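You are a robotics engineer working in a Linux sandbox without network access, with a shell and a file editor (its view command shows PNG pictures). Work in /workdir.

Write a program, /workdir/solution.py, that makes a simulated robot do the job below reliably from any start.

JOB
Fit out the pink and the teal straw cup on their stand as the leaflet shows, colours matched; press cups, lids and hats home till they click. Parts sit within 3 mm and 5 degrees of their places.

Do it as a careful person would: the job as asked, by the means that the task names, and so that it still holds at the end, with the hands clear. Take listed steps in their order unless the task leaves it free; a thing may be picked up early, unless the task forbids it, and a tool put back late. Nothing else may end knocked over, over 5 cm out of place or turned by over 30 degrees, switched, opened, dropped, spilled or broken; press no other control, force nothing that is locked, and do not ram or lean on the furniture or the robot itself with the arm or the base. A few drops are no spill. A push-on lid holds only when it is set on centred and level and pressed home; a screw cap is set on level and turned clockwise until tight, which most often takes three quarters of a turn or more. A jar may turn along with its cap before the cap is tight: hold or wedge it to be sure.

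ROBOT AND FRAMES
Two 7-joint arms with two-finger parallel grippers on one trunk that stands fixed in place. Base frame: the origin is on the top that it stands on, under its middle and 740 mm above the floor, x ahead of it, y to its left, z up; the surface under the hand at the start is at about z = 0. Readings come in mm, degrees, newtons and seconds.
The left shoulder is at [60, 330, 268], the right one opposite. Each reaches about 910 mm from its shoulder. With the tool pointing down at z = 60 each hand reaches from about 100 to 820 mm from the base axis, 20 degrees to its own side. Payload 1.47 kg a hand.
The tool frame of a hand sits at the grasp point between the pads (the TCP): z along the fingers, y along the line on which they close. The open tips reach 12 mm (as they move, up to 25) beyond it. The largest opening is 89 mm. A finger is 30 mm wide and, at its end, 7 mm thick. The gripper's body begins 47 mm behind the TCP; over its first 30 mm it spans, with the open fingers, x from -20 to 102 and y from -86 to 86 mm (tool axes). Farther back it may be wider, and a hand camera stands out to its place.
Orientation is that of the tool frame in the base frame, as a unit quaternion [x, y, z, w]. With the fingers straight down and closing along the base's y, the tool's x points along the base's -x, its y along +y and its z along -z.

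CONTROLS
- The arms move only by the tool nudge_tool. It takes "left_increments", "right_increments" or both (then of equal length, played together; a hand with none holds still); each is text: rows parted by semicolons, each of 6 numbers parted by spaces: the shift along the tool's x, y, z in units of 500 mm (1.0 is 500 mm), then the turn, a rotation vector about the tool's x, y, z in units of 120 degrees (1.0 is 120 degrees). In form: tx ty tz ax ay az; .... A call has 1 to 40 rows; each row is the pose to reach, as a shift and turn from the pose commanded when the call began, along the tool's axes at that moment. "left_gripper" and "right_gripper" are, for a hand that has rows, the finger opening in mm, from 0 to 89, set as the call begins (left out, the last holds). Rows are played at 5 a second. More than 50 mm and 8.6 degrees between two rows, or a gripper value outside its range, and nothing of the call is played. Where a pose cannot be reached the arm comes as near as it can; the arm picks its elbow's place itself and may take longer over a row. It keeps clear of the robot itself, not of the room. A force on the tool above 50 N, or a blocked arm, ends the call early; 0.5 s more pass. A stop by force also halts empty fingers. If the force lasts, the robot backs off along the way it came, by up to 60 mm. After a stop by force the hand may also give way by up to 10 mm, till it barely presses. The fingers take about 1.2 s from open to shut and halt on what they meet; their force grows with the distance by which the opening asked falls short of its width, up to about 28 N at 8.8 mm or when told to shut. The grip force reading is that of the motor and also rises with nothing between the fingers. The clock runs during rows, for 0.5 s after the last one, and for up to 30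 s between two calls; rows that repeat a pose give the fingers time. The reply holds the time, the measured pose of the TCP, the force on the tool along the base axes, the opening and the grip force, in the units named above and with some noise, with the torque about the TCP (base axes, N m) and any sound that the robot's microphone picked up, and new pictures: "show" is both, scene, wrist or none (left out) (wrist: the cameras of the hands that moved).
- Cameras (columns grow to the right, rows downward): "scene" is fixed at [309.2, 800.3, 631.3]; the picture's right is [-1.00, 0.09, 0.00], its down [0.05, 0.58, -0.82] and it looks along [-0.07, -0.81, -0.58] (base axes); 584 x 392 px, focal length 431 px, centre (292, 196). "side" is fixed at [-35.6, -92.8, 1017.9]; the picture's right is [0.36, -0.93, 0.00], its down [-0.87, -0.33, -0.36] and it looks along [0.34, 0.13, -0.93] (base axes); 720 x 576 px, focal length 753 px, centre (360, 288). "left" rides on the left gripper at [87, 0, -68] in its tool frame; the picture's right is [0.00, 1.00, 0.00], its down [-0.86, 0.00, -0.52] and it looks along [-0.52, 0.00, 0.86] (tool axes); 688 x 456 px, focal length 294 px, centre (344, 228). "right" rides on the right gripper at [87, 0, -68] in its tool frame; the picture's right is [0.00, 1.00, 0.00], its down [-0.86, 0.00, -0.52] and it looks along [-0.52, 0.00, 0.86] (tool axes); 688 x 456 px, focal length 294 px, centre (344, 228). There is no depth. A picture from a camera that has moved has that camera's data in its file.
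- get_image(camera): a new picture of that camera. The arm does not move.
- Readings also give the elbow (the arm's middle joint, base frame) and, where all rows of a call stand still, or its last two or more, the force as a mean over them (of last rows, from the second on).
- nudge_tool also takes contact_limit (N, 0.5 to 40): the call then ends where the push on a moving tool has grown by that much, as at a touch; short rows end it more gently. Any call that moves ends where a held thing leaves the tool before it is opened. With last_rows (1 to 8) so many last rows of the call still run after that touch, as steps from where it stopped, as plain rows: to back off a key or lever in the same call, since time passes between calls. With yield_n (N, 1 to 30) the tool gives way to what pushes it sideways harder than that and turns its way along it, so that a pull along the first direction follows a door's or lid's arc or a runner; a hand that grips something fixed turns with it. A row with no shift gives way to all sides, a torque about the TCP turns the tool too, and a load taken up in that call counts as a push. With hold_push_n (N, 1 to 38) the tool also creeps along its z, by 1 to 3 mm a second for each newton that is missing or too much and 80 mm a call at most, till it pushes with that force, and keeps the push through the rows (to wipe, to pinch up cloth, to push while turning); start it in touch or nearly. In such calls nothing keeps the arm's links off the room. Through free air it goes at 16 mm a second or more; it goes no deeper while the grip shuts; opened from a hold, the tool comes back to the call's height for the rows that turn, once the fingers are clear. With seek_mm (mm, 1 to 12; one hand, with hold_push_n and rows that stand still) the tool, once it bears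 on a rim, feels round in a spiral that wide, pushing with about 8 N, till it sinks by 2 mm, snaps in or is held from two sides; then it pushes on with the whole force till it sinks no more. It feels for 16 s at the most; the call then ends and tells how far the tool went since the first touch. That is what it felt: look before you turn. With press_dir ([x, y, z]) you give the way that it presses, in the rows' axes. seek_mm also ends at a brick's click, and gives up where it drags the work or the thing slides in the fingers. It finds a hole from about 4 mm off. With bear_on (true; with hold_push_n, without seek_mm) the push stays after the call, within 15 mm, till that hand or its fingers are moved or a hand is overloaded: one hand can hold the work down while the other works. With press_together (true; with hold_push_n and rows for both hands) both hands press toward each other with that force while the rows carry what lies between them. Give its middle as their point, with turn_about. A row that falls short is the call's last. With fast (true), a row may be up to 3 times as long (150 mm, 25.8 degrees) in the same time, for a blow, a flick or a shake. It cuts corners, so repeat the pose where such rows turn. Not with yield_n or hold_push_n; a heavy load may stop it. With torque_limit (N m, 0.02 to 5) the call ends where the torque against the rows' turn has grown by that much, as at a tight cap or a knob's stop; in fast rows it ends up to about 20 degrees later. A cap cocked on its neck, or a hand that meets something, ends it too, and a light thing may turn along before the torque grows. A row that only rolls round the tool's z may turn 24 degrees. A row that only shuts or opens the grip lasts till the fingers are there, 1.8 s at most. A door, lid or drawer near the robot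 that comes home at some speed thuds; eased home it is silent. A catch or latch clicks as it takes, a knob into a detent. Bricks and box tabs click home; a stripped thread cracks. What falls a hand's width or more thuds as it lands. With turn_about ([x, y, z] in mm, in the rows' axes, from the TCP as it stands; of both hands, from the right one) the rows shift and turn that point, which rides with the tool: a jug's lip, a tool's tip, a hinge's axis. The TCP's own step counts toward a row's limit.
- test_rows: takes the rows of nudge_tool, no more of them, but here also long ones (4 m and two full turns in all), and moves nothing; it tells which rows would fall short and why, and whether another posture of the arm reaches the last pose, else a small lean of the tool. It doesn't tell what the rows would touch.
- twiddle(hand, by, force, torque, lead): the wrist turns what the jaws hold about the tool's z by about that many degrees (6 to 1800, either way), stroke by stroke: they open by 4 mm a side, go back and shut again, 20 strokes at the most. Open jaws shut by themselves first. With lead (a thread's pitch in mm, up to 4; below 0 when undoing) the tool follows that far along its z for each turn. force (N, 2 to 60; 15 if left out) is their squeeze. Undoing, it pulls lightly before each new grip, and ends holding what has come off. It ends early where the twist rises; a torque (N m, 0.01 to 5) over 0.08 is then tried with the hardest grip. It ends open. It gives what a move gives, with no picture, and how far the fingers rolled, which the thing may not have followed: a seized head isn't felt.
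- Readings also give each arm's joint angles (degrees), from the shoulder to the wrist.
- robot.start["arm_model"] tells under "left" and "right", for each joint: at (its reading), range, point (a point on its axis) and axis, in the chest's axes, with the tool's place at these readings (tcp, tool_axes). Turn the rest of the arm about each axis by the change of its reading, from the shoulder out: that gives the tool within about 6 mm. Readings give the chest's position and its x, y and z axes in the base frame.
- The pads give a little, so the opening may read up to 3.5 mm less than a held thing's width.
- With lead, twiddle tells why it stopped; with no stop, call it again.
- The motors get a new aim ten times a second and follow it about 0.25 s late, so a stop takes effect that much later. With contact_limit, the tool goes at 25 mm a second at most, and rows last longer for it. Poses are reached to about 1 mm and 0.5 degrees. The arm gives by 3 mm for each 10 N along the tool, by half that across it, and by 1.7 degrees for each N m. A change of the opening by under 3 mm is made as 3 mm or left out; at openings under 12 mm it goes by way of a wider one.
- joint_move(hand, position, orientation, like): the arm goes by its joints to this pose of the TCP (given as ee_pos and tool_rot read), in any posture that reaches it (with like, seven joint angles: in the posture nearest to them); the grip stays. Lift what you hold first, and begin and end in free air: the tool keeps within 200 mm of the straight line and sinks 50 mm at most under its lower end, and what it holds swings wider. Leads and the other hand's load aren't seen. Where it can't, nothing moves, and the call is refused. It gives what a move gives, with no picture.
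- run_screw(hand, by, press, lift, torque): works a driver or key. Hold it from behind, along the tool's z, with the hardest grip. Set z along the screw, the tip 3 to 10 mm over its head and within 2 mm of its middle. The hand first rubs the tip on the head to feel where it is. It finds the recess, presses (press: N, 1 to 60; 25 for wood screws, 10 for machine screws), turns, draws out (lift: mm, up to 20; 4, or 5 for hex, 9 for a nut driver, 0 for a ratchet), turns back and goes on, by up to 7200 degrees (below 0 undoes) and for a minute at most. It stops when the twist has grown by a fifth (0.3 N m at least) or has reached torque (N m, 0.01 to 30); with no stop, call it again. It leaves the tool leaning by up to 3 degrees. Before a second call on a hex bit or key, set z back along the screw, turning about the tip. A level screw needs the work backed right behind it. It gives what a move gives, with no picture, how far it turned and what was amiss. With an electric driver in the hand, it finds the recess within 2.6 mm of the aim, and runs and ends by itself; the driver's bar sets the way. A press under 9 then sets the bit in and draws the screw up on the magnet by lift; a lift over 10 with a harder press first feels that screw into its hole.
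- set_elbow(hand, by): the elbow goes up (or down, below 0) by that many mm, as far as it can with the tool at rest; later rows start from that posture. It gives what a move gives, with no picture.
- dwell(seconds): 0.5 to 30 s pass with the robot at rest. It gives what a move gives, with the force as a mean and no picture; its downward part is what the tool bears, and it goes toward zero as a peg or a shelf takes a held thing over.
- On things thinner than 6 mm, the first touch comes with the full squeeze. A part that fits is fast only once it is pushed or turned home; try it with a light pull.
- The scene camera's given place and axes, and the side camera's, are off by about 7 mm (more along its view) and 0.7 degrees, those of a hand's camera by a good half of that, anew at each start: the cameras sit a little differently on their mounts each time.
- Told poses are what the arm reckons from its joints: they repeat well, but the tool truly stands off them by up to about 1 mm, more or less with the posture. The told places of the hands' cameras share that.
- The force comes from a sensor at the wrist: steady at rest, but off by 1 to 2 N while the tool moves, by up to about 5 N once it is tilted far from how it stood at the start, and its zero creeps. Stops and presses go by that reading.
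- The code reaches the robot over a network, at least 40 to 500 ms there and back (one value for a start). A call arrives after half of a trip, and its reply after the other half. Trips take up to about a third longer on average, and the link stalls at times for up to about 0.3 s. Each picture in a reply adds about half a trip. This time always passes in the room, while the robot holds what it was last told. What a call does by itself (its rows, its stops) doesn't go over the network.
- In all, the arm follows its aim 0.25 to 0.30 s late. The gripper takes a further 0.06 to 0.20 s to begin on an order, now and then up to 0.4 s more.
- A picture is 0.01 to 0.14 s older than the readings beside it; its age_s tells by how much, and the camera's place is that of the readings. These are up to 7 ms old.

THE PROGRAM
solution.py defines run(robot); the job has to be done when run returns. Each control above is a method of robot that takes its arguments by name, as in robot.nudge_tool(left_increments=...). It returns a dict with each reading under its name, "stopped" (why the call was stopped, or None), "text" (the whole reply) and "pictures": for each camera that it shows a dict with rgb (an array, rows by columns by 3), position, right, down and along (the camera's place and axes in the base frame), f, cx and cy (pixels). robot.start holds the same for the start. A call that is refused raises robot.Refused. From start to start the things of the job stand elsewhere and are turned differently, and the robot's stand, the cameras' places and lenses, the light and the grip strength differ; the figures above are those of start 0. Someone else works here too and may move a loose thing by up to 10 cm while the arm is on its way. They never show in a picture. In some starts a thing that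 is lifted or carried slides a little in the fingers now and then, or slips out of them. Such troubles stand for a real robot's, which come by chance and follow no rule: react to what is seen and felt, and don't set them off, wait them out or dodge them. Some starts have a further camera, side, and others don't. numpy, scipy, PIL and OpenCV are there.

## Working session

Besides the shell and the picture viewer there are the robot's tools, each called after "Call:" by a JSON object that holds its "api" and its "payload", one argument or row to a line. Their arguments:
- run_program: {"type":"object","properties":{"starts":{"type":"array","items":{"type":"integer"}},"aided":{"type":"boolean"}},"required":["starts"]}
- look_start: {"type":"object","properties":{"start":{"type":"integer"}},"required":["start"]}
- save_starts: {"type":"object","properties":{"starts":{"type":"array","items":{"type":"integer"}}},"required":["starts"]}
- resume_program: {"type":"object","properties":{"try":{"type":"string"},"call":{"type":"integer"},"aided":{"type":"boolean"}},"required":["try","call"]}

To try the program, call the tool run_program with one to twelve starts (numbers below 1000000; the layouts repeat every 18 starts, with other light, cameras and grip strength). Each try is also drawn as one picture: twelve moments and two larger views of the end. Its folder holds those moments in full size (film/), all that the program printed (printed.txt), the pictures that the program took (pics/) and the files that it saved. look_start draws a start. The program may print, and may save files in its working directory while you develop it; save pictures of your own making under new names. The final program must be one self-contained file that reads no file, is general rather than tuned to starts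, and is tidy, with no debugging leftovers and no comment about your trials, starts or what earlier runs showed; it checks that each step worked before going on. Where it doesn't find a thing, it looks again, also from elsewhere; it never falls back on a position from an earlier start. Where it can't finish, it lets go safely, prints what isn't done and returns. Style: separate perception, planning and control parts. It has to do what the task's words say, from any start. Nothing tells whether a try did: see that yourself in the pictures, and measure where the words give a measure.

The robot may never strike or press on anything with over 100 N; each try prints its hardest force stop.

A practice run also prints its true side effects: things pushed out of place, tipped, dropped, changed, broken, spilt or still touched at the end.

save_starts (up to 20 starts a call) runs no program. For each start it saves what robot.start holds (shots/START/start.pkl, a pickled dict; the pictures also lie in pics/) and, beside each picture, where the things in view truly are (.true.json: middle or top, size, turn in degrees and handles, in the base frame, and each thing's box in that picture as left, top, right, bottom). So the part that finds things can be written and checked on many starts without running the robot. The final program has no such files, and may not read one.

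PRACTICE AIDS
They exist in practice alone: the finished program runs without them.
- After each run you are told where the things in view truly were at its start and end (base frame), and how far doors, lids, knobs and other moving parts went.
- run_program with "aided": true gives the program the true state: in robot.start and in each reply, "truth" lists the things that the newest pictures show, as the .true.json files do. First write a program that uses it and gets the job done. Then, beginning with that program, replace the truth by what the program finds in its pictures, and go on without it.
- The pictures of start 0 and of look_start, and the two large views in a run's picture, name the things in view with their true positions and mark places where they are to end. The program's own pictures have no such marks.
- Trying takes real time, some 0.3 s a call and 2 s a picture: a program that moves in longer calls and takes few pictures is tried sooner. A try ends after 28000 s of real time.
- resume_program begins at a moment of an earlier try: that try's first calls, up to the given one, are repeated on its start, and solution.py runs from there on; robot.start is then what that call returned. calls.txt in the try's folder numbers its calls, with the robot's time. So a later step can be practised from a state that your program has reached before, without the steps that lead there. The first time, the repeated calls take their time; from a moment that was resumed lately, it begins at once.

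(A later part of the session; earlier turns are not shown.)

```bash
cd /workdir && ls && wc -l src/*.py && cat build.sh && cat src/00_head.py src/10_geometry.py src/20_parts.py
```

```text
ba.py
base.py
build.sh
dev_close.py
dev_collect.py
dims.py
dv.py
fake.py
geo0.py
mont.py
ov.py
pics
rect.py
runs
shots
sol.py
solution.py
src
start0
t.py
t2.py
t_kin.py
tdet.py
tr.py
v
   18 src/00_head.py
  271 src/10_geometry.py
  109 src/20_parts.py
  138 src/25_robot.py
   47 src/30_world.py
  278 src/40_perception.py
  318 src/45_search.py
  151 src/50_planning.py
   85 src/60_control.py
 1415 total
#!/bin/bash
# build.sh [extra files...] -> sol.py (library) and solution.py (library + extras)
cd /workdir; cat src/*.py > sol.py; cat sol.py "$@" > solution.py
"""Fits out the pink and the teal straw cup on their stand.

Sections: geometry, models, perception, planning, control, the job.
Lengths are in mm, forces in N, angles in radians unless a name says degrees.
A pose is a 4 x 4 matrix in the base frame.
"""
from copy import copy
from dataclasses import dataclass, field, replace
from functools import lru_cache
from itertools import product

import cv2
import numpy as np
from scipy import ndimage
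from scipy.sparse import csgraph
from scipy.spatial import cKDTree
from scipy.spatial.transform import Rotation


# =====================================================================================
# Geometry
# =====================================================================================

X, Y, Z = np.eye(3)


def unit(vectors):
    vectors = np.asarray(vectors, float)
    return vectors / np.maximum(np.linalg.norm(vectors, axis=-1, keepdims=True), 1e-12)


def pose_of(rotation=np.eye(3), position=(0, 0, 0)):
    rotation, position = np.asarray(rotation, float), np.asarray(position, float)
    pose = np.zeros(np.broadcast_shapes(rotation.shape[:-2], position.shape[:-1]) + (4, 4))
    pose[..., :3, :3], pose[..., :3, 3], pose[..., 3, 3] = rotation, position, 1
    return pose


def shift(x=0.0, y=0.0, z=0.0):
    return pose_of(position=(x, y, z))


def turn(axis, degrees):
    """The pose or poses that turn about an axis through the origin."""
    vectors = np.multiply.outer(np.radians(degrees), unit(axis))
    return pose_of(Rotation.from_rotvec(vectors).as_matrix())


def inverse(pose):
    back = np.swapaxes(pose[..., :3, :3], -1, -2)
    return pose_of(back, -(back @ pose[..., :3, 3:])[..., 0])


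def apply(pose, points):
    """Points (n x 3) carried by a pose, or by each of several poses."""
    return np.asarray(points) @ np.swapaxes(pose[..., :3, :3], -1, -2) + pose[..., None, :3, 3]


def moved(pose, offset):
    """The pose shifted along the base axes."""
    return pose_of(pose[..., :3, :3], pose[..., :3, 3] + offset)


def twisted(pose, twist):
    """The pose shifted and turned about its own origin, both along the base axes."""
    return pose_of(Rotation.from_rotvec(twist[3:]).as_matrix() @ pose[:3, :3],
                   pose[:3, 3] + twist[:3])


def twist_between(start, end):
    spin = end[..., :3, :3] @ np.swapaxes(start[..., :3, :3], -1, -2)
    return np.concatenate([end[..., :3, 3] - start[..., :3, 3],
                           Rotation.from_matrix(spin).as_rotvec()], axis=-1)


def line_between(start, end, step, step_degrees=8.0):
    """Evenly spaced poses after start, up to and including end."""
    twist = twist_between(start, end)
    count = int(max(1, np.ceil(np.linalg.norm(twist[:3]) / step),
                    np.ceil(np.degrees(np.linalg.norm(twist[3:])) / step_degrees)))
    return np.array([twisted(start, twist * k / count) for k in range(1, count + 1)])


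def degrees_between(first, second):
    return np.degrees(np.arccos(np.clip(np.sum(unit(first) * unit(second), axis=-1), -1, 1)))


def aligned(pose, axis):
    """The pose turned about its origin, the shortest way, till its z lies along axis."""
    pivot = np.cross(pose[:3, 2], axis)
    spin = unit(pivot) * np.radians(degrees_between(pose[:3, 2], axis))
    return twisted(pose, np.r_[0, 0, 0, spin])


def level_y(pose):
    """The pose turned about its z till its y is level; an upright one then heads along x."""
    axis = pose[:3, 2]
    level = np.cross(Z, axis) if abs(axis[2]) < 0.998 else np.cross(axis, X)
    return pose_of(np.array([np.cross(unit(level), axis), unit(level), axis]).T, pose[:3, 3])


def heading(pose):
    """The direction of a pose's x axis seen from above, in degrees."""
    return np.degrees(np.arctan2(pose[1, 0], pose[0, 0]))


def wrapped(degrees, period=360.0):
    return (degrees + period / 2) % period - period / 2


class Outline:
    """Distance to a line of corners in a plane; below zero inside a closed one."""

    def __init__(self, corners, closed=True):
        corners = np.asarray(corners, float)
        self.cell = max(0.25, np.ptp(corners, axis=0).min() / 150)
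        self.low, self.high = corners.min(0) - 8, corners.max(0) + 8
        axes = [np.arange(a, b + 2 * self.cell, self.cell) for a, b in zip(self.low, self.high)]
        grid = np.stack(np.meshgrid(*axes, indexing='ij'), -1)
        self.table = np.full(grid.shape[:2], np.inf)
        inside = np.zeros(grid.shape[:2], bool)
        ends = np.roll(corners, -1, 0) if closed else corners[1:]
        for a, b in zip(corners, ends):
            along = np.clip((grid - a) @ (b - a) / ((b - a) @ (b - a)), 0, 1)
            gap = np.linalg.norm(grid - a - along[..., None] * (b - a), axis=-1)
            self.table = np.minimum(self.table, gap)
            if closed and a[1] != b[1]:
                crossing = a[0] + (grid[..., 1] - a[1]) * (b[0] - a[0]) / (b[1] - a[1])
                spanned = (a[1] > grid[..., 1]) != (b[1] > grid[..., 1])
                inside ^= spanned & (grid[..., 0] < crossing)
        self.table[inside] *= -1

    def distance(self, u, v):
        near_u = np.clip(u, self.low[0], self.high[0])
        near_v = np.clip(v, self.low[1], self.high[1])
        index = [(near_u - self.low[0]) / self.cell, (near_v - self.low[1]) / self.cell]
        return (ndimage.map_coordinates(self.table, index, order=1)
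                + np.hypot(u - near_u, v - near_v))


# Each solid gives distance(points) and a skin: a grid of vertices, whose rows are closed
# loops, with the material of each band between two rows.

class Lathe:
    """A solid of revolution about z, from (radius, height, material of the next band)."""

    def __init__(self, profile, centre=(0, 0, 0), sides=48):
        section = np.array([corner[:2] for corner in profile], float)
        self.centre = np.array(centre, float)
        self.outline = Outline(section - [7, 0] * (section[:, :1] == 0))
        section = np.vstack([section, section[:1]])
        angles = np.linspace(0, 2 * np.pi, sides, endpoint=False)
        self.skin = self.centre + np.stack([np.outer(section[:, 0], np.cos(angles)),
                                            np.outer(section[:, 0], np.sin(angles)),
                                            np.outer(section[:, 1], np.ones(sides))], -1)
        self.materials = [corner[2] for corner in profile]

    def distance(self, points):
        x, y, z = (points - self.centre).T
        return self.outline.distance(np.hypot(x, y), z)


class Prism:
    """An anticlockwise polygon drawn out along z."""

    def __init__(self, corners, bottom, top, material):
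        self.outline, self.bottom, self.top = Outline(corners), bottom, top
        corners = np.asarray(corners, float)
        middle = corners.mean(0) + 1e-3 * (corners - corners.mean(0))
        rows = [(middle, bottom), (corners, bottom), (corners, top), (middle, top)]
        self.skin = np.array([np.c_[loop, np.full(len(loop), z)] for loop, z in rows])
        self.materials = [material] * 3

    def distance(self, points):
        side = self.outline.distance(points[:, 0], points[:, 1])
        end = np.maximum(self.bottom - points[:, 2], points[:, 2] - self.top)
        return (np.hypot(np.maximum(side, 0), np.maximum(end, 0))
                + np.minimum(np.maximum(side, end), 0))


class Rod:
    """A round rod along a line of (x, z) corners in the plane y = 0."""

    def __init__(self, corners, radius, material, sides=24):
        self.outline, self.radius = Outline(corners, closed=False), radius
        spine = np.insert(np.asarray(corners, float), 1, 0, axis=1)
        across = np.cross(Y, unit(np.gradient(spine, axis=0)))
        angles = np.linspace(0, 2 * np.pi, sides, endpoint=False)[:, None]
        self.skin = spine[:, None] + radius * (across[:, None] * np.cos(angles)
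                                               + Y * np.sin(angles))
        self.materials = [material] * (len(spine) - 1)

    def distance(self, points):
        in_plane = self.outline.distance(points[:, 0], points[:, 2])
        return np.hypot(in_plane, points[:, 1]) - self.radius


class Raised:
    """Another solid, shifted along z."""

    def __init__(self, solid, rise):
        self.solid, self.rise = solid, rise
        self.skin, self.materials = solid.skin + Z * rise, solid.materials

    def distance(self, points):
        return self.solid.distance(points - Z * self.rise)


def cylinder(radius, bottom, top, material, centre=(0, 0, 0)):
    corners = [(0, bottom), (radius, bottom), (radius, top), (0, top)]
    return Lathe([(*corner, material) for corner in corners], centre)


def tube(inner, outer, bottom, top, material, centre=(0, 0, 0), sides=48):
    corners = [(inner, bottom), (outer, bottom), (outer, top), (inner, top)]
    return Lathe([(*corner, material) for corner in corners], centre, sides)


def block(x_range, y_range, z_range, material):
    (x0, x1), (y0, y1) = x_range, y_range
    return Prism([(x0, y0), (x1, y0), (x1, y1), (x0, y1)], *z_range, material)


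@dataclass
class Edges:
    """Sample points on the edges of a skin, with the two faces that meet at each."""
    point: np.ndarray
    tangent: np.ndarray
    normals: np.ndarray
    inward: np.ndarray
    materials: np.ndarray


def skin_edges(solid, spacing):
    skin, materials = solid.skin, solid.materials
    following = np.roll(skin, -1, axis=1)
    centres = (skin[:-1] + skin[1:] + following[:-1] + following[1:]) / 4
    normals = np.cross(following[1:] - skin[:-1], skin[1:] - following[:-1])
    real = np.linalg.norm(normals, axis=-1) > 1e-6
    normals = unit(normals)
    if isinstance(solid, Prism):
        normals[0], normals[2] = -Z, Z
    bands, sides = real.shape
    closed = np.allclose(skin[0], skin[-1])
    found = []
    for band, side in product(range(bands), range(sides)):
        face = (band, side)
        neighbours = [((band, side - 1), skin[band + 1, side])]
        if band or closed:
            neighbours.append(((band - 1, side), following[band, side]))
        for other, end in neighbours:
            start = skin[band, side]
            alike = materials[band] == materials[other[0]]
            flat = abs(normals[face] @ normals[other]) > 0.99999
            if not (real[face] and real[other]) or (flat and alike):
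                continue
            count = int(np.ceil(np.linalg.norm(end - start) / spacing))
            for share in (np.arange(count) + 0.5) / max(count, 1):
                point = start + share * (end - start)
                found.append((point, end - start, (normals[face], normals[other]),
                              (centres[face] - point, centres[other] - point),
                              (materials[band], materials[other[0]])))
    return found


class Shape:
    """A rigid body made of solids."""

    def __init__(self, *solids, spacing=3.0):
        self.solids = solids
        vertices = np.vstack([solid.skin.reshape(-1, 3) for solid in solids])
        self.low, self.high = vertices.min(0), vertices.max(0)
        self.middle = (self.low + self.high) / 2
        self.corners = np.array(list(product(*zip(self.low, self.high))))
        self.reach = np.linalg.norm(vertices - self.middle, axis=1).max()
        columns = zip(*(edge for solid in solids for edge in skin_edges(solid, spacing)))
        self.edges = Edges(*map(np.array, columns))
        self.edges.tangent = unit(self.edges.tangent)

    def distance(self, points):
        return np.min([solid.distance(points) for solid in self.solids], axis=0)

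    def surface(self, spacing, materials=None):
        """Points on the surface, about one to each cube of that size."""
        points = self.edges.point
        if materials is not None:
            points = points[np.isin(self.edges.materials, materials).all(1)]
        return points[np.unique(np.floor(points / spacing), axis=0, return_index=True)[1]]


# =====================================================================================
# Models. A part's origin is the middle of its underside, its z axis points up when fitted.
# =====================================================================================

PAINT, WHITE, STEEL, GLITTER, WOOD, BLACK, PINK, TEAL = range(8)
COLOUR_NAMES = {PINK: 'pink', TEAL: 'teal'}


def made_of(material, *corners):
    return [(*corner, material) for corner in corners]


def snowflake_outline():
    half_arm = [(9.1, 1.7), (13.05, 1.7), (16.35, 5.65), (17.7, 4.4), (15.4, 1.7), (20.9, 1.7)]
    arm = [(x, -y) for x, y in half_arm] + half_arm[::-1] + [(8.03, 4.64)]
    return np.vstack([apply(turn(Z, 60 * k), np.c_[arm, np.zeros(len(arm))])[:, :2]
                      for k in range(6)])


def handle(side):
    spine = [(28, 52), (45.3, 51.5), (51.7, 45), (52.2, 32), (51.8, 18.3), (43.2, 5), (41.5, 2.5)]
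    return Rod([(side * x, z) for x, z in spine], 4.2, PAINT)


BOOT = Shape(Lathe(made_of(PAINT, (0, 0), (29, 0), (29.9, 25.8), (28.2, 25.8), (27.3, 3.8),
                           (0, 3.8))))
CUP = Shape(Lathe(made_of(STEEL, (0, 0)) + made_of(GLITTER, (26.8, 0))
                  + made_of(STEEL, (26.8, 96.3), (23.9, 96.4), (23.9, 114.8), (22.2, 114.8),
                            (22.2, 4), (0, 4))))
HANDLES = Shape(tube(24.85, 28.95, 46.1, 57, PAINT), handle(1), handle(-1))
LID = Shape(Lathe(made_of(PAINT, (4.5, 0), (21.5, 0), (21.5, 7.6), (28.4, 7.6), (28.4, 16.2),
                          (26.8, 17.9), (6.2, 17.9), (4.5, 14))))
STRAW = Shape(tube(3, 4, 0, 165, PAINT, sides=24))
CHARM = Shape(Prism(snowflake_outline(), 0, 7.8, WHITE), spacing=1.5)
HAT = Shape(Lathe(made_of(WHITE, (4.9, 0), (9.5, 0), (9.5, 6.2))
                  + made_of(PAINT, (8.5, 6.2), (8.35, 10), (7.55, 14), (6.3, 17), (4.15, 19.5))
                  + made_of(WHITE, (1.9, 20.8), (3.05, 22.2), (3.35, 23.9), (2.75, 25.5),
                            (1.4, 26.6), (0, 26.9))
                  + made_of(PAINT, (0, 12), (4.3, 12)), sides=32), spacing=1.5)

STAND_TOP = 15.5
SEAT_OFFSETS = {PINK: -68.0, TEAL: 68.0}
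STAND = Shape(block((-119.8, 119.8), (-54.8, 54.8), (0, STAND_TOP), WHITE),
              *(tube(31.35, 34.85, STAND_TOP, 25, colour, (x, 0, 0))
                for colour, x in SEAT_OFFSETS.items()))
BOARD_TOP = 8.0


def parts_board(side):
    """A board with a post for the handles, a holder for the straw and a peg for the charm."""
    post = made_of(WOOD, (0, 8), (16, 8), (16, 54), (28, 54), (28, 58), (22.3, 58), (22.3, 63),
                   (0, 63))
    return Shape(block((-124.6, 124.6), (-124.6, 124.6), (0, BOARD_TOP), WOOD),
                 Lathe(post, (85, 50 * side, 0)), tube(4.6, 12, 8, 50, WOOD, (90, -90 * side, 0)),
                 cylinder(7, 8, 17, WOOD, (-90, 0, 0)))


BOARDS = {PINK: parts_board(1), TEAL: parts_board(-1)}

LEAFLET_LEAN = 62.0
LEAFLET = Shape(block((0, 300), (-210, 210), (-1, 0), WHITE), spacing=6.0)


@dataclass
class Pinch:
    """A stretch of a part, along its z, that the pads can close on from these azimuths."""
    width: float
    bottom: float
    top: float
    azimuths: tuple = (0,)
    x: float = 0.0
    cost: float = 0.0


@dataclass(eq=False)
class Kind:
    """A kind of thing. rests are the tilts about x that it may lie at, each with the height
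    of its lowest point; period is the turn about z after which it looks the same, 0 if any.
    A part's seat is its height over the stand's top when it is fitted, entry how far it
    travels from the mouth of its fit to there, and push the force that takes it home."""
    name: str
    shape: Shape
    rests: tuple
    period: float = 0.0
    pinches: tuple = ()
    seat: float = 0.0
    entry: float = 0.0
    push: float = 0.0


LOOSE = 4.0   # Between the table and the top of a board.
PARTS = (
    Kind('boot', BOOT, ((0, LOOSE), (90, LOOSE), (180, LOOSE)), 0, (Pinch(59.6, 4, 25.8),),
         seat=0.0, entry=9.5),
    Kind('cup', CUP, ((0, LOOSE), (90, LOOSE)), 0, (Pinch(53.6, 40, 96),),
         seat=3.8, entry=22.0, push=30),
    Kind('handles', HANDLES, ((0, 8), (58, LOOSE), (180, LOOSE)), 180,
         (Pinch(57.9, 46.1, 57), Pinch(57.9, 46.1, 57, (-40, -25, 25, 40), cost=1.5),
          Pinch(8.4, 19, 44, (-90, 0, 90, 180), x=52, cost=4)), seat=54.0, entry=18.5),
    Kind('lid', LID, ((0, LOOSE), (180, LOOSE)), 0, (Pinch(56.8, 7.6, 16.2),),
         seat=111.0, entry=7.6, push=30),
    Kind('straw', STRAW, ((0, 8), (90, LOOSE)), 0, (Pinch(8, 133, 165),), seat=7.8, entry=121.0),
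    Kind('charm', CHARM, ((0, 17), (0, LOOSE)), 60, (Pinch(37.9, 0, 7.8),),
         seat=128.9, entry=44.0),
    Kind('hat', HAT, ((0, LOOSE), (70, LOOSE), (106, LOOSE)), 0, (Pinch(19, 0, 6.2),),
         seat=160.8, entry=12.0, push=20))
KINDS = {kind.name: kind for kind in (*PARTS, Kind('stand', STAND, ((0, 0),), 360),
                                      Kind('board', BOARDS[PINK], ((0, 0),), 90))}
```

```bash
cd /workdir && cat src/25_robot.py src/30_world.py src/50_planning.py src/60_control.py
```

```text
# The robot. Its hand is described in the tool frame, as spheres (x, y, z, radius).

FULL_OPENING = 89.0
CAMERA_MOUNT = pose_of(np.array([Y, unit([-0.8558, 0, -0.5173]), unit([-0.5173, 0, 0.8558])]).T,
                       (87, 0, -68))
PALM_SPHERES = np.array([
    (4, -30, -70, 24), (4, 0, -70, 24), (4, 30, -70, 24), (0, -22, -105, 33), (0, 22, -105, 33),
    (0, -12, -140, 38), (0, 12, -140, 38), (0, 0, -175, 46), (-44, 0, -102, 27),
    (52, 0, -113, 10), (68, 0, -102, 10), (90, 0, -82, 23)])
MAST_SPHERES = np.array([(55, 0, 70, 42), (0, 0, 45, 55), (-60, 0, 70, 45)]
                        + [(10 - 0.25 * z, 0, z, 28) for z in range(120, 700, 40)]
                        + [(-100, 0, 780, 75)])

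OPEN_FINGER_TIPS = Shape(*(block(x_range, sorted(side * np.array(y_range)), z_range, BLACK)
                           for side in (1, -1) for x_range, y_range, z_range in
                           [((-13.9, 15.5), (44.4, 46.5), (-22, 9.5)),
                            ((-14.2, 15.8), (46.5, 51.6), (-7, 8.9))]), spacing=1.0)


def tip_depth(opening):
    """How far the finger tips reach beyond the TCP; they swing forward as they shut."""
    return np.sqrt(55.0 ** 2 - (opening / 2 - 9.0) ** 2) - 30.0


def finger_spheres(opening):
    pad, tip = opening / 2, tip_depth(opening)
    plate = [(x, pad + 3.5, tip - back, 3.5)
             for x in (-12, -6, 0, 6, 12) for back in (3.5, 10, 17, 25, 34)]
    corners = [(x, pad + y, tip - 1, 1) for x in (-14, 14) for y in (1, 6)]
    links = [(0, pad + 8, tip - back, 7) for back in (17, 26, 35)]
    links += [(0, pad + 13, tip - 47, 14), (0, pad + 27, tip - 60, 13),
              (0, 43 + 0.39 * opening, -42 - 0.32 * opening, 13)]
    one = np.array(plate + corners + links)
    return np.vstack([one, one * [1, -1, 1, 1]])


def hand_spheres(opening):
    return np.vstack([finger_spheres(opening), PALM_SPHERES])


class Chain:
    """The kinematics of one arm. Postures are arrays of seven joint angles."""

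    def __init__(self, model, chest, side):
        self.side = side
        self.rest = np.radians(model['at'])
        self.low, self.high = np.radians(model['range']).T
        self.points = np.array(model['point']) + chest
        self.axes = unit(model['axis'])
        self.rest_tool = pose_of(Rotation.from_matrix(np.transpose(model['tool_axes'])).as_matrix(),
                                 np.add(model['tcp'], chest))
        self.cross = np.cross(np.eye(3), self.axes[:, None])
        self.owners, self.spheres = self.link_spheres()

    def link_spheres(self):
        """Spheres round the links at the rest posture, and the link that carries each."""
        _, shoulder, upper, elbow, wrist, _, flange = self.points
        outward = 1 if self.side == 'left' else -1
        across_shoulder, across_elbow, across_wrist = self.axes[1::2] * outward
        up, ahead = unit(upper - shoulder), -self.axes[4] * outward
        back = -self.rest_tool[:3, 2]
        spheres = [(0, shoulder - Z * drop, 52) for drop in (220, 160, 100, 50)]
        spheres += [(1, shoulder - across_shoulder * off, 50) for off in (0, 70)]
        spheres += [(2, shoulder + up * 70 - across_shoulder * 60, 48),
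                    (2, shoulder + up * 130, 58), (3, shoulder + up * 190, 52),
                    (3, (shoulder + up * 200 + elbow) / 2, 52)]
        spheres += [(4, elbow + across_elbow * off, 53) for off in (0, 40, 78)]
        spheres += [(4, (elbow + wrist - ahead * 270) / 2 + across_elbow * 70, 45),
                    (4, wrist - ahead * 270 + across_elbow * 40, 45),
                    (4, wrist - ahead * 240, 46), (5, wrist - ahead * 175, 46),
                    (5, wrist - ahead * 115 + across_wrist * 45, 38),
                    (5, wrist - ahead * 55 + across_wrist * 72, 38),
                    (5, wrist + across_wrist * 70, 42), (6, wrist - across_wrist * 15, 46)]
        spheres += [(6, flange + back * off, 44) for off in (55, 100, 125)]
        return (np.array([link for link, _, _ in spheres]),
                np.array([(*centre, radius) for _, centre, radius in spheres]))

    def links(self, postures):
        """How each link has moved from the rest posture: n x 8 poses."""
        change = (np.atleast_2d(postures) - self.rest)[..., None, None]
        spin = (np.eye(3) + np.sin(change) * self.cross
                + (1 - np.cos(change)) * (self.cross @ self.cross))
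        joints = pose_of(spin, self.points - (spin @ self.points[..., None])[..., 0])
        links = [np.broadcast_to(np.eye(4), joints[:, 0].shape)]
        for joint in range(7):
            links.append(links[-1] @ joints[:, joint])
        return np.stack(links, 1)

    def tool(self, postures):
        return self.links(postures)[:, 7] @ self.rest_tool

    def sphere_centres(self, links):
        carriers = links[:, self.owners]
        return (carriers[..., :3, :3] @ self.spheres[:, :3, None])[..., 0] + carriers[..., :3, 3]

    def solve(self, postures, targets, rounds, hold_swivel=False):
        """Damped least squares from the postures; also how far each misses its target."""
        postures = np.array(postures, float)
        lever = np.r_[np.ones(3), np.full(3, 250.0)]
        for step in range(rounds + 1):
            links = self.links(postures)
            tool = links[:, 7] @ self.rest_tool
            error = twist_between(tool, targets) * lever
            miss = np.linalg.norm(error, axis=1)
            if step == rounds or miss.max() < 0.02:
                return postures, miss
            axes = (links[:, :7, :3, :3] @ self.axes[..., None])[..., 0]
            points = (links[:, :7, :3, :3] @ self.points[..., None])[..., 0] + links[:, :7, :3, 3]
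            rates = np.concatenate([np.cross(axes, tool[:, None, :3, 3] - points), axes], -1) * lever
            if hold_swivel:
                rates[:, 2] = 0
            damping = (4 + 0.15 * miss[:, None, None] ** 2) * np.eye(6)
            push = np.linalg.solve(np.swapaxes(rates, 1, 2) @ rates + damping, error[..., None])
            postures += (rates @ push)[..., 0]

    def solutions(self, targets, swivels):
        """Postures for each target (targets x seeds x 7), and which of them are valid."""
        wrists = [(0, 75), (80, 60), (-80, 60), (150, 50), (0, -45)]
        seeds = np.radians([(0, -10, swivel, 120, roll, pitch, 0)
                            for swivel, (roll, pitch) in product(swivels, wrists)])
        postures = np.tile(seeds, (len(targets), 1))
        goals = np.repeat(targets, len(seeds), axis=0)
        offset = goals[:, :3, 3] - 250 * goals[:, :3, 2] - self.points[0]
        postures[:, 0] = (np.arctan2(offset[:, 1], offset[:, 0]) * self.axes[0, 2]
                          - postures[:, 2])
        tool = self.tool(postures)
        roll = np.arctan2(np.sum(goals[:, :3, 0] * tool[:, :3, 1], 1),
                          np.sum(goals[:, :3, 0] * tool[:, :3, 0], 1))
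        postures[:, 6] = roll * np.sign(self.axes[6] @ self.rest_tool[:3, 2])
        postures, miss = self.solve(postures, goals, 22, hold_swivel=True)
        postures = np.radians(wrapped(np.degrees(postures)))
        valid = (miss < 0.3) & (self.joint_room(postures) > np.radians(4))
        return postures.reshape(len(targets), -1, 7), valid.reshape(len(targets), -1)

    def joint_room(self, postures):
        return np.minimum(postures - self.low, self.high - postures).min(-1)


@dataclass(eq=False)
class Thing:
    """A rigid thing in the room. While it is held, grip is its pose in the tool frame."""
    name: str
    shape: Shape
    pose: np.ndarray
    colour: int = None
    grip: np.ndarray = None

    def distance(self, points):
        return self.shape.distance(apply(inverse(self.pose), points))

    @property
    def middle(self):
        return apply(self.pose, [self.shape.middle])[0]


FAR = 50.0


@dataclass
class World:
    """The things on the table, and the free room round them."""
    things: list = field(default_factory=list)
    right_wall: float = -485.0
    front_wall: float = 690.0
    shelf: tuple = (455.0, 650.0)

    def gaps(self, centres, radii=0.0, skip=()):
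        """From spheres to the nearest thing or wall, up to FAR."""
        flat = centres.reshape(-1, 3)
        x, y, z = flat.T
        distances = np.minimum.reduce([
            z, y - self.right_wall, self.front_wall - x,
            np.maximum(self.shelf[0] - x, self.shelf[1] - z),
            np.broadcast_to(FAR + radii, centres.shape[:-1]).ravel()])
        for thing in self.things:
            if thing in skip or thing.grip is not None:
                continue
            corners = apply(thing.pose, thing.shape.corners)
            outside = np.maximum(corners.min(0) - flat, flat - corners.max(0))
            near = np.flatnonzero((outside < np.maximum(distances, 0)[:, None]).all(1))
            if len(near):
                distances[near] = np.minimum(distances[near], thing.distance(flat[near]))
        return distances.reshape(centres.shape[:-1]) - radii


# =====================================================================================
# Planning
# =====================================================================================

SWIVELS = (0, 30, 60, -30)
JOINT_WEIGHTS = np.array([1.0, 1.0, 0.8, 0.8, 0.5, 0.5, 0.3])


class NoWay(Exception):
    """No safe motion was found for what was asked."""


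class Planner:
    """Finds postures and routes that keep one arm, its hand and its load clear."""

    def __init__(self, world, arm, other):
        self.world, self.arm, self.other = world, arm, other
        self.random = np.random.default_rng(0)

    def hand_gaps(self, tools, opening, load=None, skip=()):
        """The least distance from the hand and its load to the things, for each tool pose."""
        spheres = hand_spheres(opening)
        spheres[-len(PALM_SPHERES):, 3] += 4
        if load is not None:
            points = apply(load.grip, load.shape.surface(6.0))
            spheres = np.vstack([spheres, np.c_[points, np.zeros(len(points))]])
            skip = (*skip, load)
        return self.world.gaps(apply(tools, spheres[:, :3]), spheres[:, 3], skip).min(-1)

    def arm_gaps(self, postures):
        """The least distance from the arm to the things, the room and the rest of the robot."""
        chain = self.arm.chain
        links = chain.links(postures)
        centres, radii = chain.sphere_centres(links), chain.spheres[:, 3]
        free = chain.owners >= 1
        gaps = self.world.gaps(centres[:, free], radii[free]).min(1)
        hand = np.vstack([PALM_SPHERES, (0, -45, -20, 45), (0, 45, -20, 45)])
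        centres = np.hstack([centres, apply(links[:, 7] @ chain.rest_tool, hand[:, :3])])
        radii = np.r_[radii, hand[:, 3]]
        owners = np.r_[chain.owners, np.full(len(hand), 7)]

        def least(moving, others, other_radii):
            apart = centres[:, moving, None] - others[..., None, :, :]
            apart = np.sqrt(np.einsum('...i,...i', apart, apart))
            return (apart - radii[moving, None] - other_radii).min((1, 2))

        fixed = np.vstack([MAST_SPHERES, self.other.spheres()])
        trunk, forearm = owners <= 3, owners == 4
        return np.min([gaps, least(owners >= 3, fixed[:, :3], fixed[:, 3]) - 10,
                       least(owners >= 6, centres[:, trunk], radii[trunk]),
                       least(owners >= 7, centres[:, forearm], radii[forearm])], axis=0)

    def postures(self, tools, near=None):
        """The best posture for each tool pose, and its cost, infinite where there is none."""
        near = self.arm.posture if near is None else near
        options, valid = self.arm.chain.solutions(tools, SWIVELS)
        costs = np.full(valid.shape, np.inf)
        if valid.any():
            found = options[valid]
            gaps = self.arm_gaps(found)
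            room = np.degrees(self.arm.chain.joint_room(found))
            straight_wrist = np.exp(-(np.degrees(found[:, 5]) / 16) ** 2)
            cost = (6 * np.exp(-gaps / 15) + 6 * np.exp(-room / 8) + 3 * straight_wrist
                    + 0.3 * np.abs(found - near) @ JOINT_WEIGHTS + 0.4 * np.abs(found[:, 4]))
            costs[valid] = np.where(gaps > 12, cost, np.inf)
        rows, best = np.arange(len(tools)), costs.argmin(1)
        return options[rows, best], costs[rows, best]

    def glide(self, posture, *tools):
        """The posture after straight tool moves through these poses, or None if unsafe."""
        chain, passed = self.arm.chain, [posture]
        for goal in tools:
            for tool in line_between(chain.tool(passed[-1])[0], goal, 25.0):
                reached, miss = chain.solve(passed[-1][None], tool[None], 6)
                if miss[0] > 0.5 or np.abs(reached[0] - passed[-1]).max() > np.radians(22):
                    return None
                passed.append(reached[0])
        passed = np.array(passed)
        if chain.joint_room(passed).min() < np.radians(3) or self.arm_gaps(passed).min() < 6:
            return None
        return passed[-1]

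    def gaps(self, postures):
        tools = self.arm.chain.tool(postures)
        return np.minimum(self.arm_gaps(postures),
                          self.hand_gaps(tools, self.arm.opening, self.arm.load))

    def route(self, goal):
        """Postures to pass through, by joint moves, from the present one to the goal."""
        chain, ends = self.arm.chain, np.array([self.arm.posture, goal])
        end_gaps = self.gaps(ends)
        nodes, needs = list(ends), list(np.minimum(end_gaps - 2, 20))
        raised = [chain.solve(ends, moved(chain.tool(ends), Z * rise), 12)[0]
                  for rise in (50, 110, 180)]
        offered = np.vstack(raised)
        blocked, free = set(), set()
        for spread in (0, 12, 22, 35):
            if spread:
                shares = self.random.uniform(-0.1, 1.1, (70, 1))
                offered = (raised[1][0] + shares * (raised[1][1] - raised[1][0])
                           + np.radians(spread) * self.random.normal(size=(70, 7)))
            usable = (chain.joint_room(offered) > np.radians(4)) & (self.gaps(offered) > 20)
            nodes += list(offered[usable][:25])
            needs += [18.0] * (len(nodes) - len(needs))
            path = self.search(np.array(nodes), needs, blocked, free)
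            if path is not None:
                return [stop for a, b in zip(path, path[1:]) for stop in self.split(a, b)]
        raise NoWay('no clear route')

    def search(self, nodes, needs, blocked, free):
        """The shortest clear path from node 0 to node 1; edges are checked when wanted."""
        lengths = np.linalg.norm((nodes[:, None] - nodes) * JOINT_WEIGHTS, axis=-1) + 0.25
        for _ in range(60):
            for a, b in blocked:
                lengths[a, b] = lengths[b, a] = np.inf
            before = csgraph.dijkstra(lengths, indices=1, return_predecessors=True)[1]
            if before[0] < 0:
                return None
            path = [0]
            while path[-1] != 1:
                path.append(before[path[-1]])
            for a, b in zip(path, path[1:]):
                if (a, b) not in free and not self.edge_clear(nodes[[a, b]], needs[a], needs[b]):
                    blocked.add((a, b))
                    break
                free.add((a, b))
            else:
                return nodes[path]
        return None

    def edge_clear(self, ends, need_first, need_last):
        count = int(np.abs(ends[1] - ends[0]) @ (600, 600, 450, 450, 280, 280, 130) / 16) + 3
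        travel = np.linspace(0, 1, count)
        needs = np.min([need_first + 0.6 * np.arange(count), np.full(count, 18.0),
                        need_last + 0.6 * np.arange(count)[::-1]], axis=0)
        postures = ends[0] + travel[:, None] * (ends[1] - ends[0])
        coarse = slice(2, None, 5)
        return ((self.gaps(postures[coarse]) >= needs[coarse]).all()
                and (self.gaps(postures) >= needs).all())

    def split(self, start, end):
        """Cuts a joint move into pieces over which the tool stays near a straight line."""
        places = self.arm.chain.tool(np.linspace(start, end, 9))[:, :3, 3]
        bulge = np.linalg.norm(places - np.linspace(places[0], places[-1], 9), axis=1).max()
        sink = min(places[0, 2], places[-1, 2]) - places[:, 2].min()
        if bulge < 120 and sink < 30:
            return [end]
        middle = (start + end) / 2
        return self.split(start, middle) + self.split(middle, end)


# =====================================================================================
# Control
# =====================================================================================

class Mishap(Exception):
    """Something did not go as planned; the step is to be looked at and tried again."""


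class Arm:
    """One arm with its hand and its camera. aim is the commanded pose, pose the measured."""

    def __init__(self, robot, side):
        self.robot, self.side = robot, side
        self.chain = Chain(robot.start['arm_model'][side], robot.start['chest position'], side)
        self.lens = Lens()
        self.load = None
        self.read(robot.start)
        self.aim, self.opening = self.pose, self.width

    def read(self, reply):
        def value(name):
            return np.array(reply[f'{self.side}_{name}'], float)

        self.pose = pose_of(Rotation.from_quat(value('tool_rot')).as_matrix(), value('ee_pos'))
        self.posture = np.radians(value('joint angles'))
        self.force, self.width = value('contact_force'), float(value('gripper_width'))
        self.reply = reply
        if 'commanded pose is now the measured one' in reply['text']:
            self.aim = self.pose
        return reply

    def spheres(self):
        """The room that this arm takes up now."""
        links = self.chain.links(self.posture)
        hand = np.vstack([PALM_SPHERES, (0, -45, -20, 45), (0, 45, -20, 45)])
        return np.vstack([np.c_[self.chain.sphere_centres(links)[0], self.chain.spheres[:, 3]],
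                          np.c_[apply(self.pose, hand[:, :3]), hand[:, 3]]])

    def play(self, poses, opening=None, **options):
        """One nudge through the given tool poses."""
        steps = inverse(self.aim) @ np.array(poses)
        rows = np.c_[steps[:, :3, 3] / 500,
                     Rotation.from_matrix(steps[:, :3, :3]).as_rotvec(degrees=True) / 120]
        options[f'{self.side}_increments'] = ';'.join(
            ' '.join(f'{number:.6f}' for number in row) for row in rows)
        if opening is not None:
            options[f'{self.side}_gripper'] = self.opening = float(opening)
        reply = self.robot.nudge_tool(**options)
        self.aim = poses[-1]
        return self.read(reply)

    def glide(self, goal, step=30.0, rest=0, **options):
        """A straight move through free air, then some rows at rest."""
        poses = list(line_between(self.aim, goal, step)) + [goal] * rest
        for first in range(0, len(poses), 40):
            if self.play(poses[first:first + 40], **options)['stopped']:
                raise Mishap(f'the {self.side} arm was stopped: {self.reply["stopped"]}')

    def swing(self, postures):
        """Joint moves through the given postures."""
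        for posture in postures:
            tool = self.chain.tool(posture)[0]
            try:
                reply = self.robot.joint_move(
                    hand=self.side, position=tool[:3, 3].tolist(),
                    orientation=Rotation.from_matrix(tool[:3, :3]).as_quat().tolist(),
                    like=np.degrees(posture).tolist())
            except self.robot.Refused as refusal:
                raise Mishap(f'the {self.side} arm refused a move: {refusal}') from refusal
            self.aim = tool
            if self.read(reply)['stopped']:
                raise Mishap(f'the {self.side} arm was stopped: {reply["stopped"]}')

    def set_fingers(self, opening):
        self.play([self.aim] * 2, opening)

    def wait(self, seconds=0.5):
        return self.read(self.robot.dwell(seconds=seconds))

    def look(self):
        """A picture from this hand's camera, which must be at rest."""
        picture = self.robot.get_image(camera=self.side)['pictures'][self.side]
        return View(picture, self.lens, self.pose, self.width)
```

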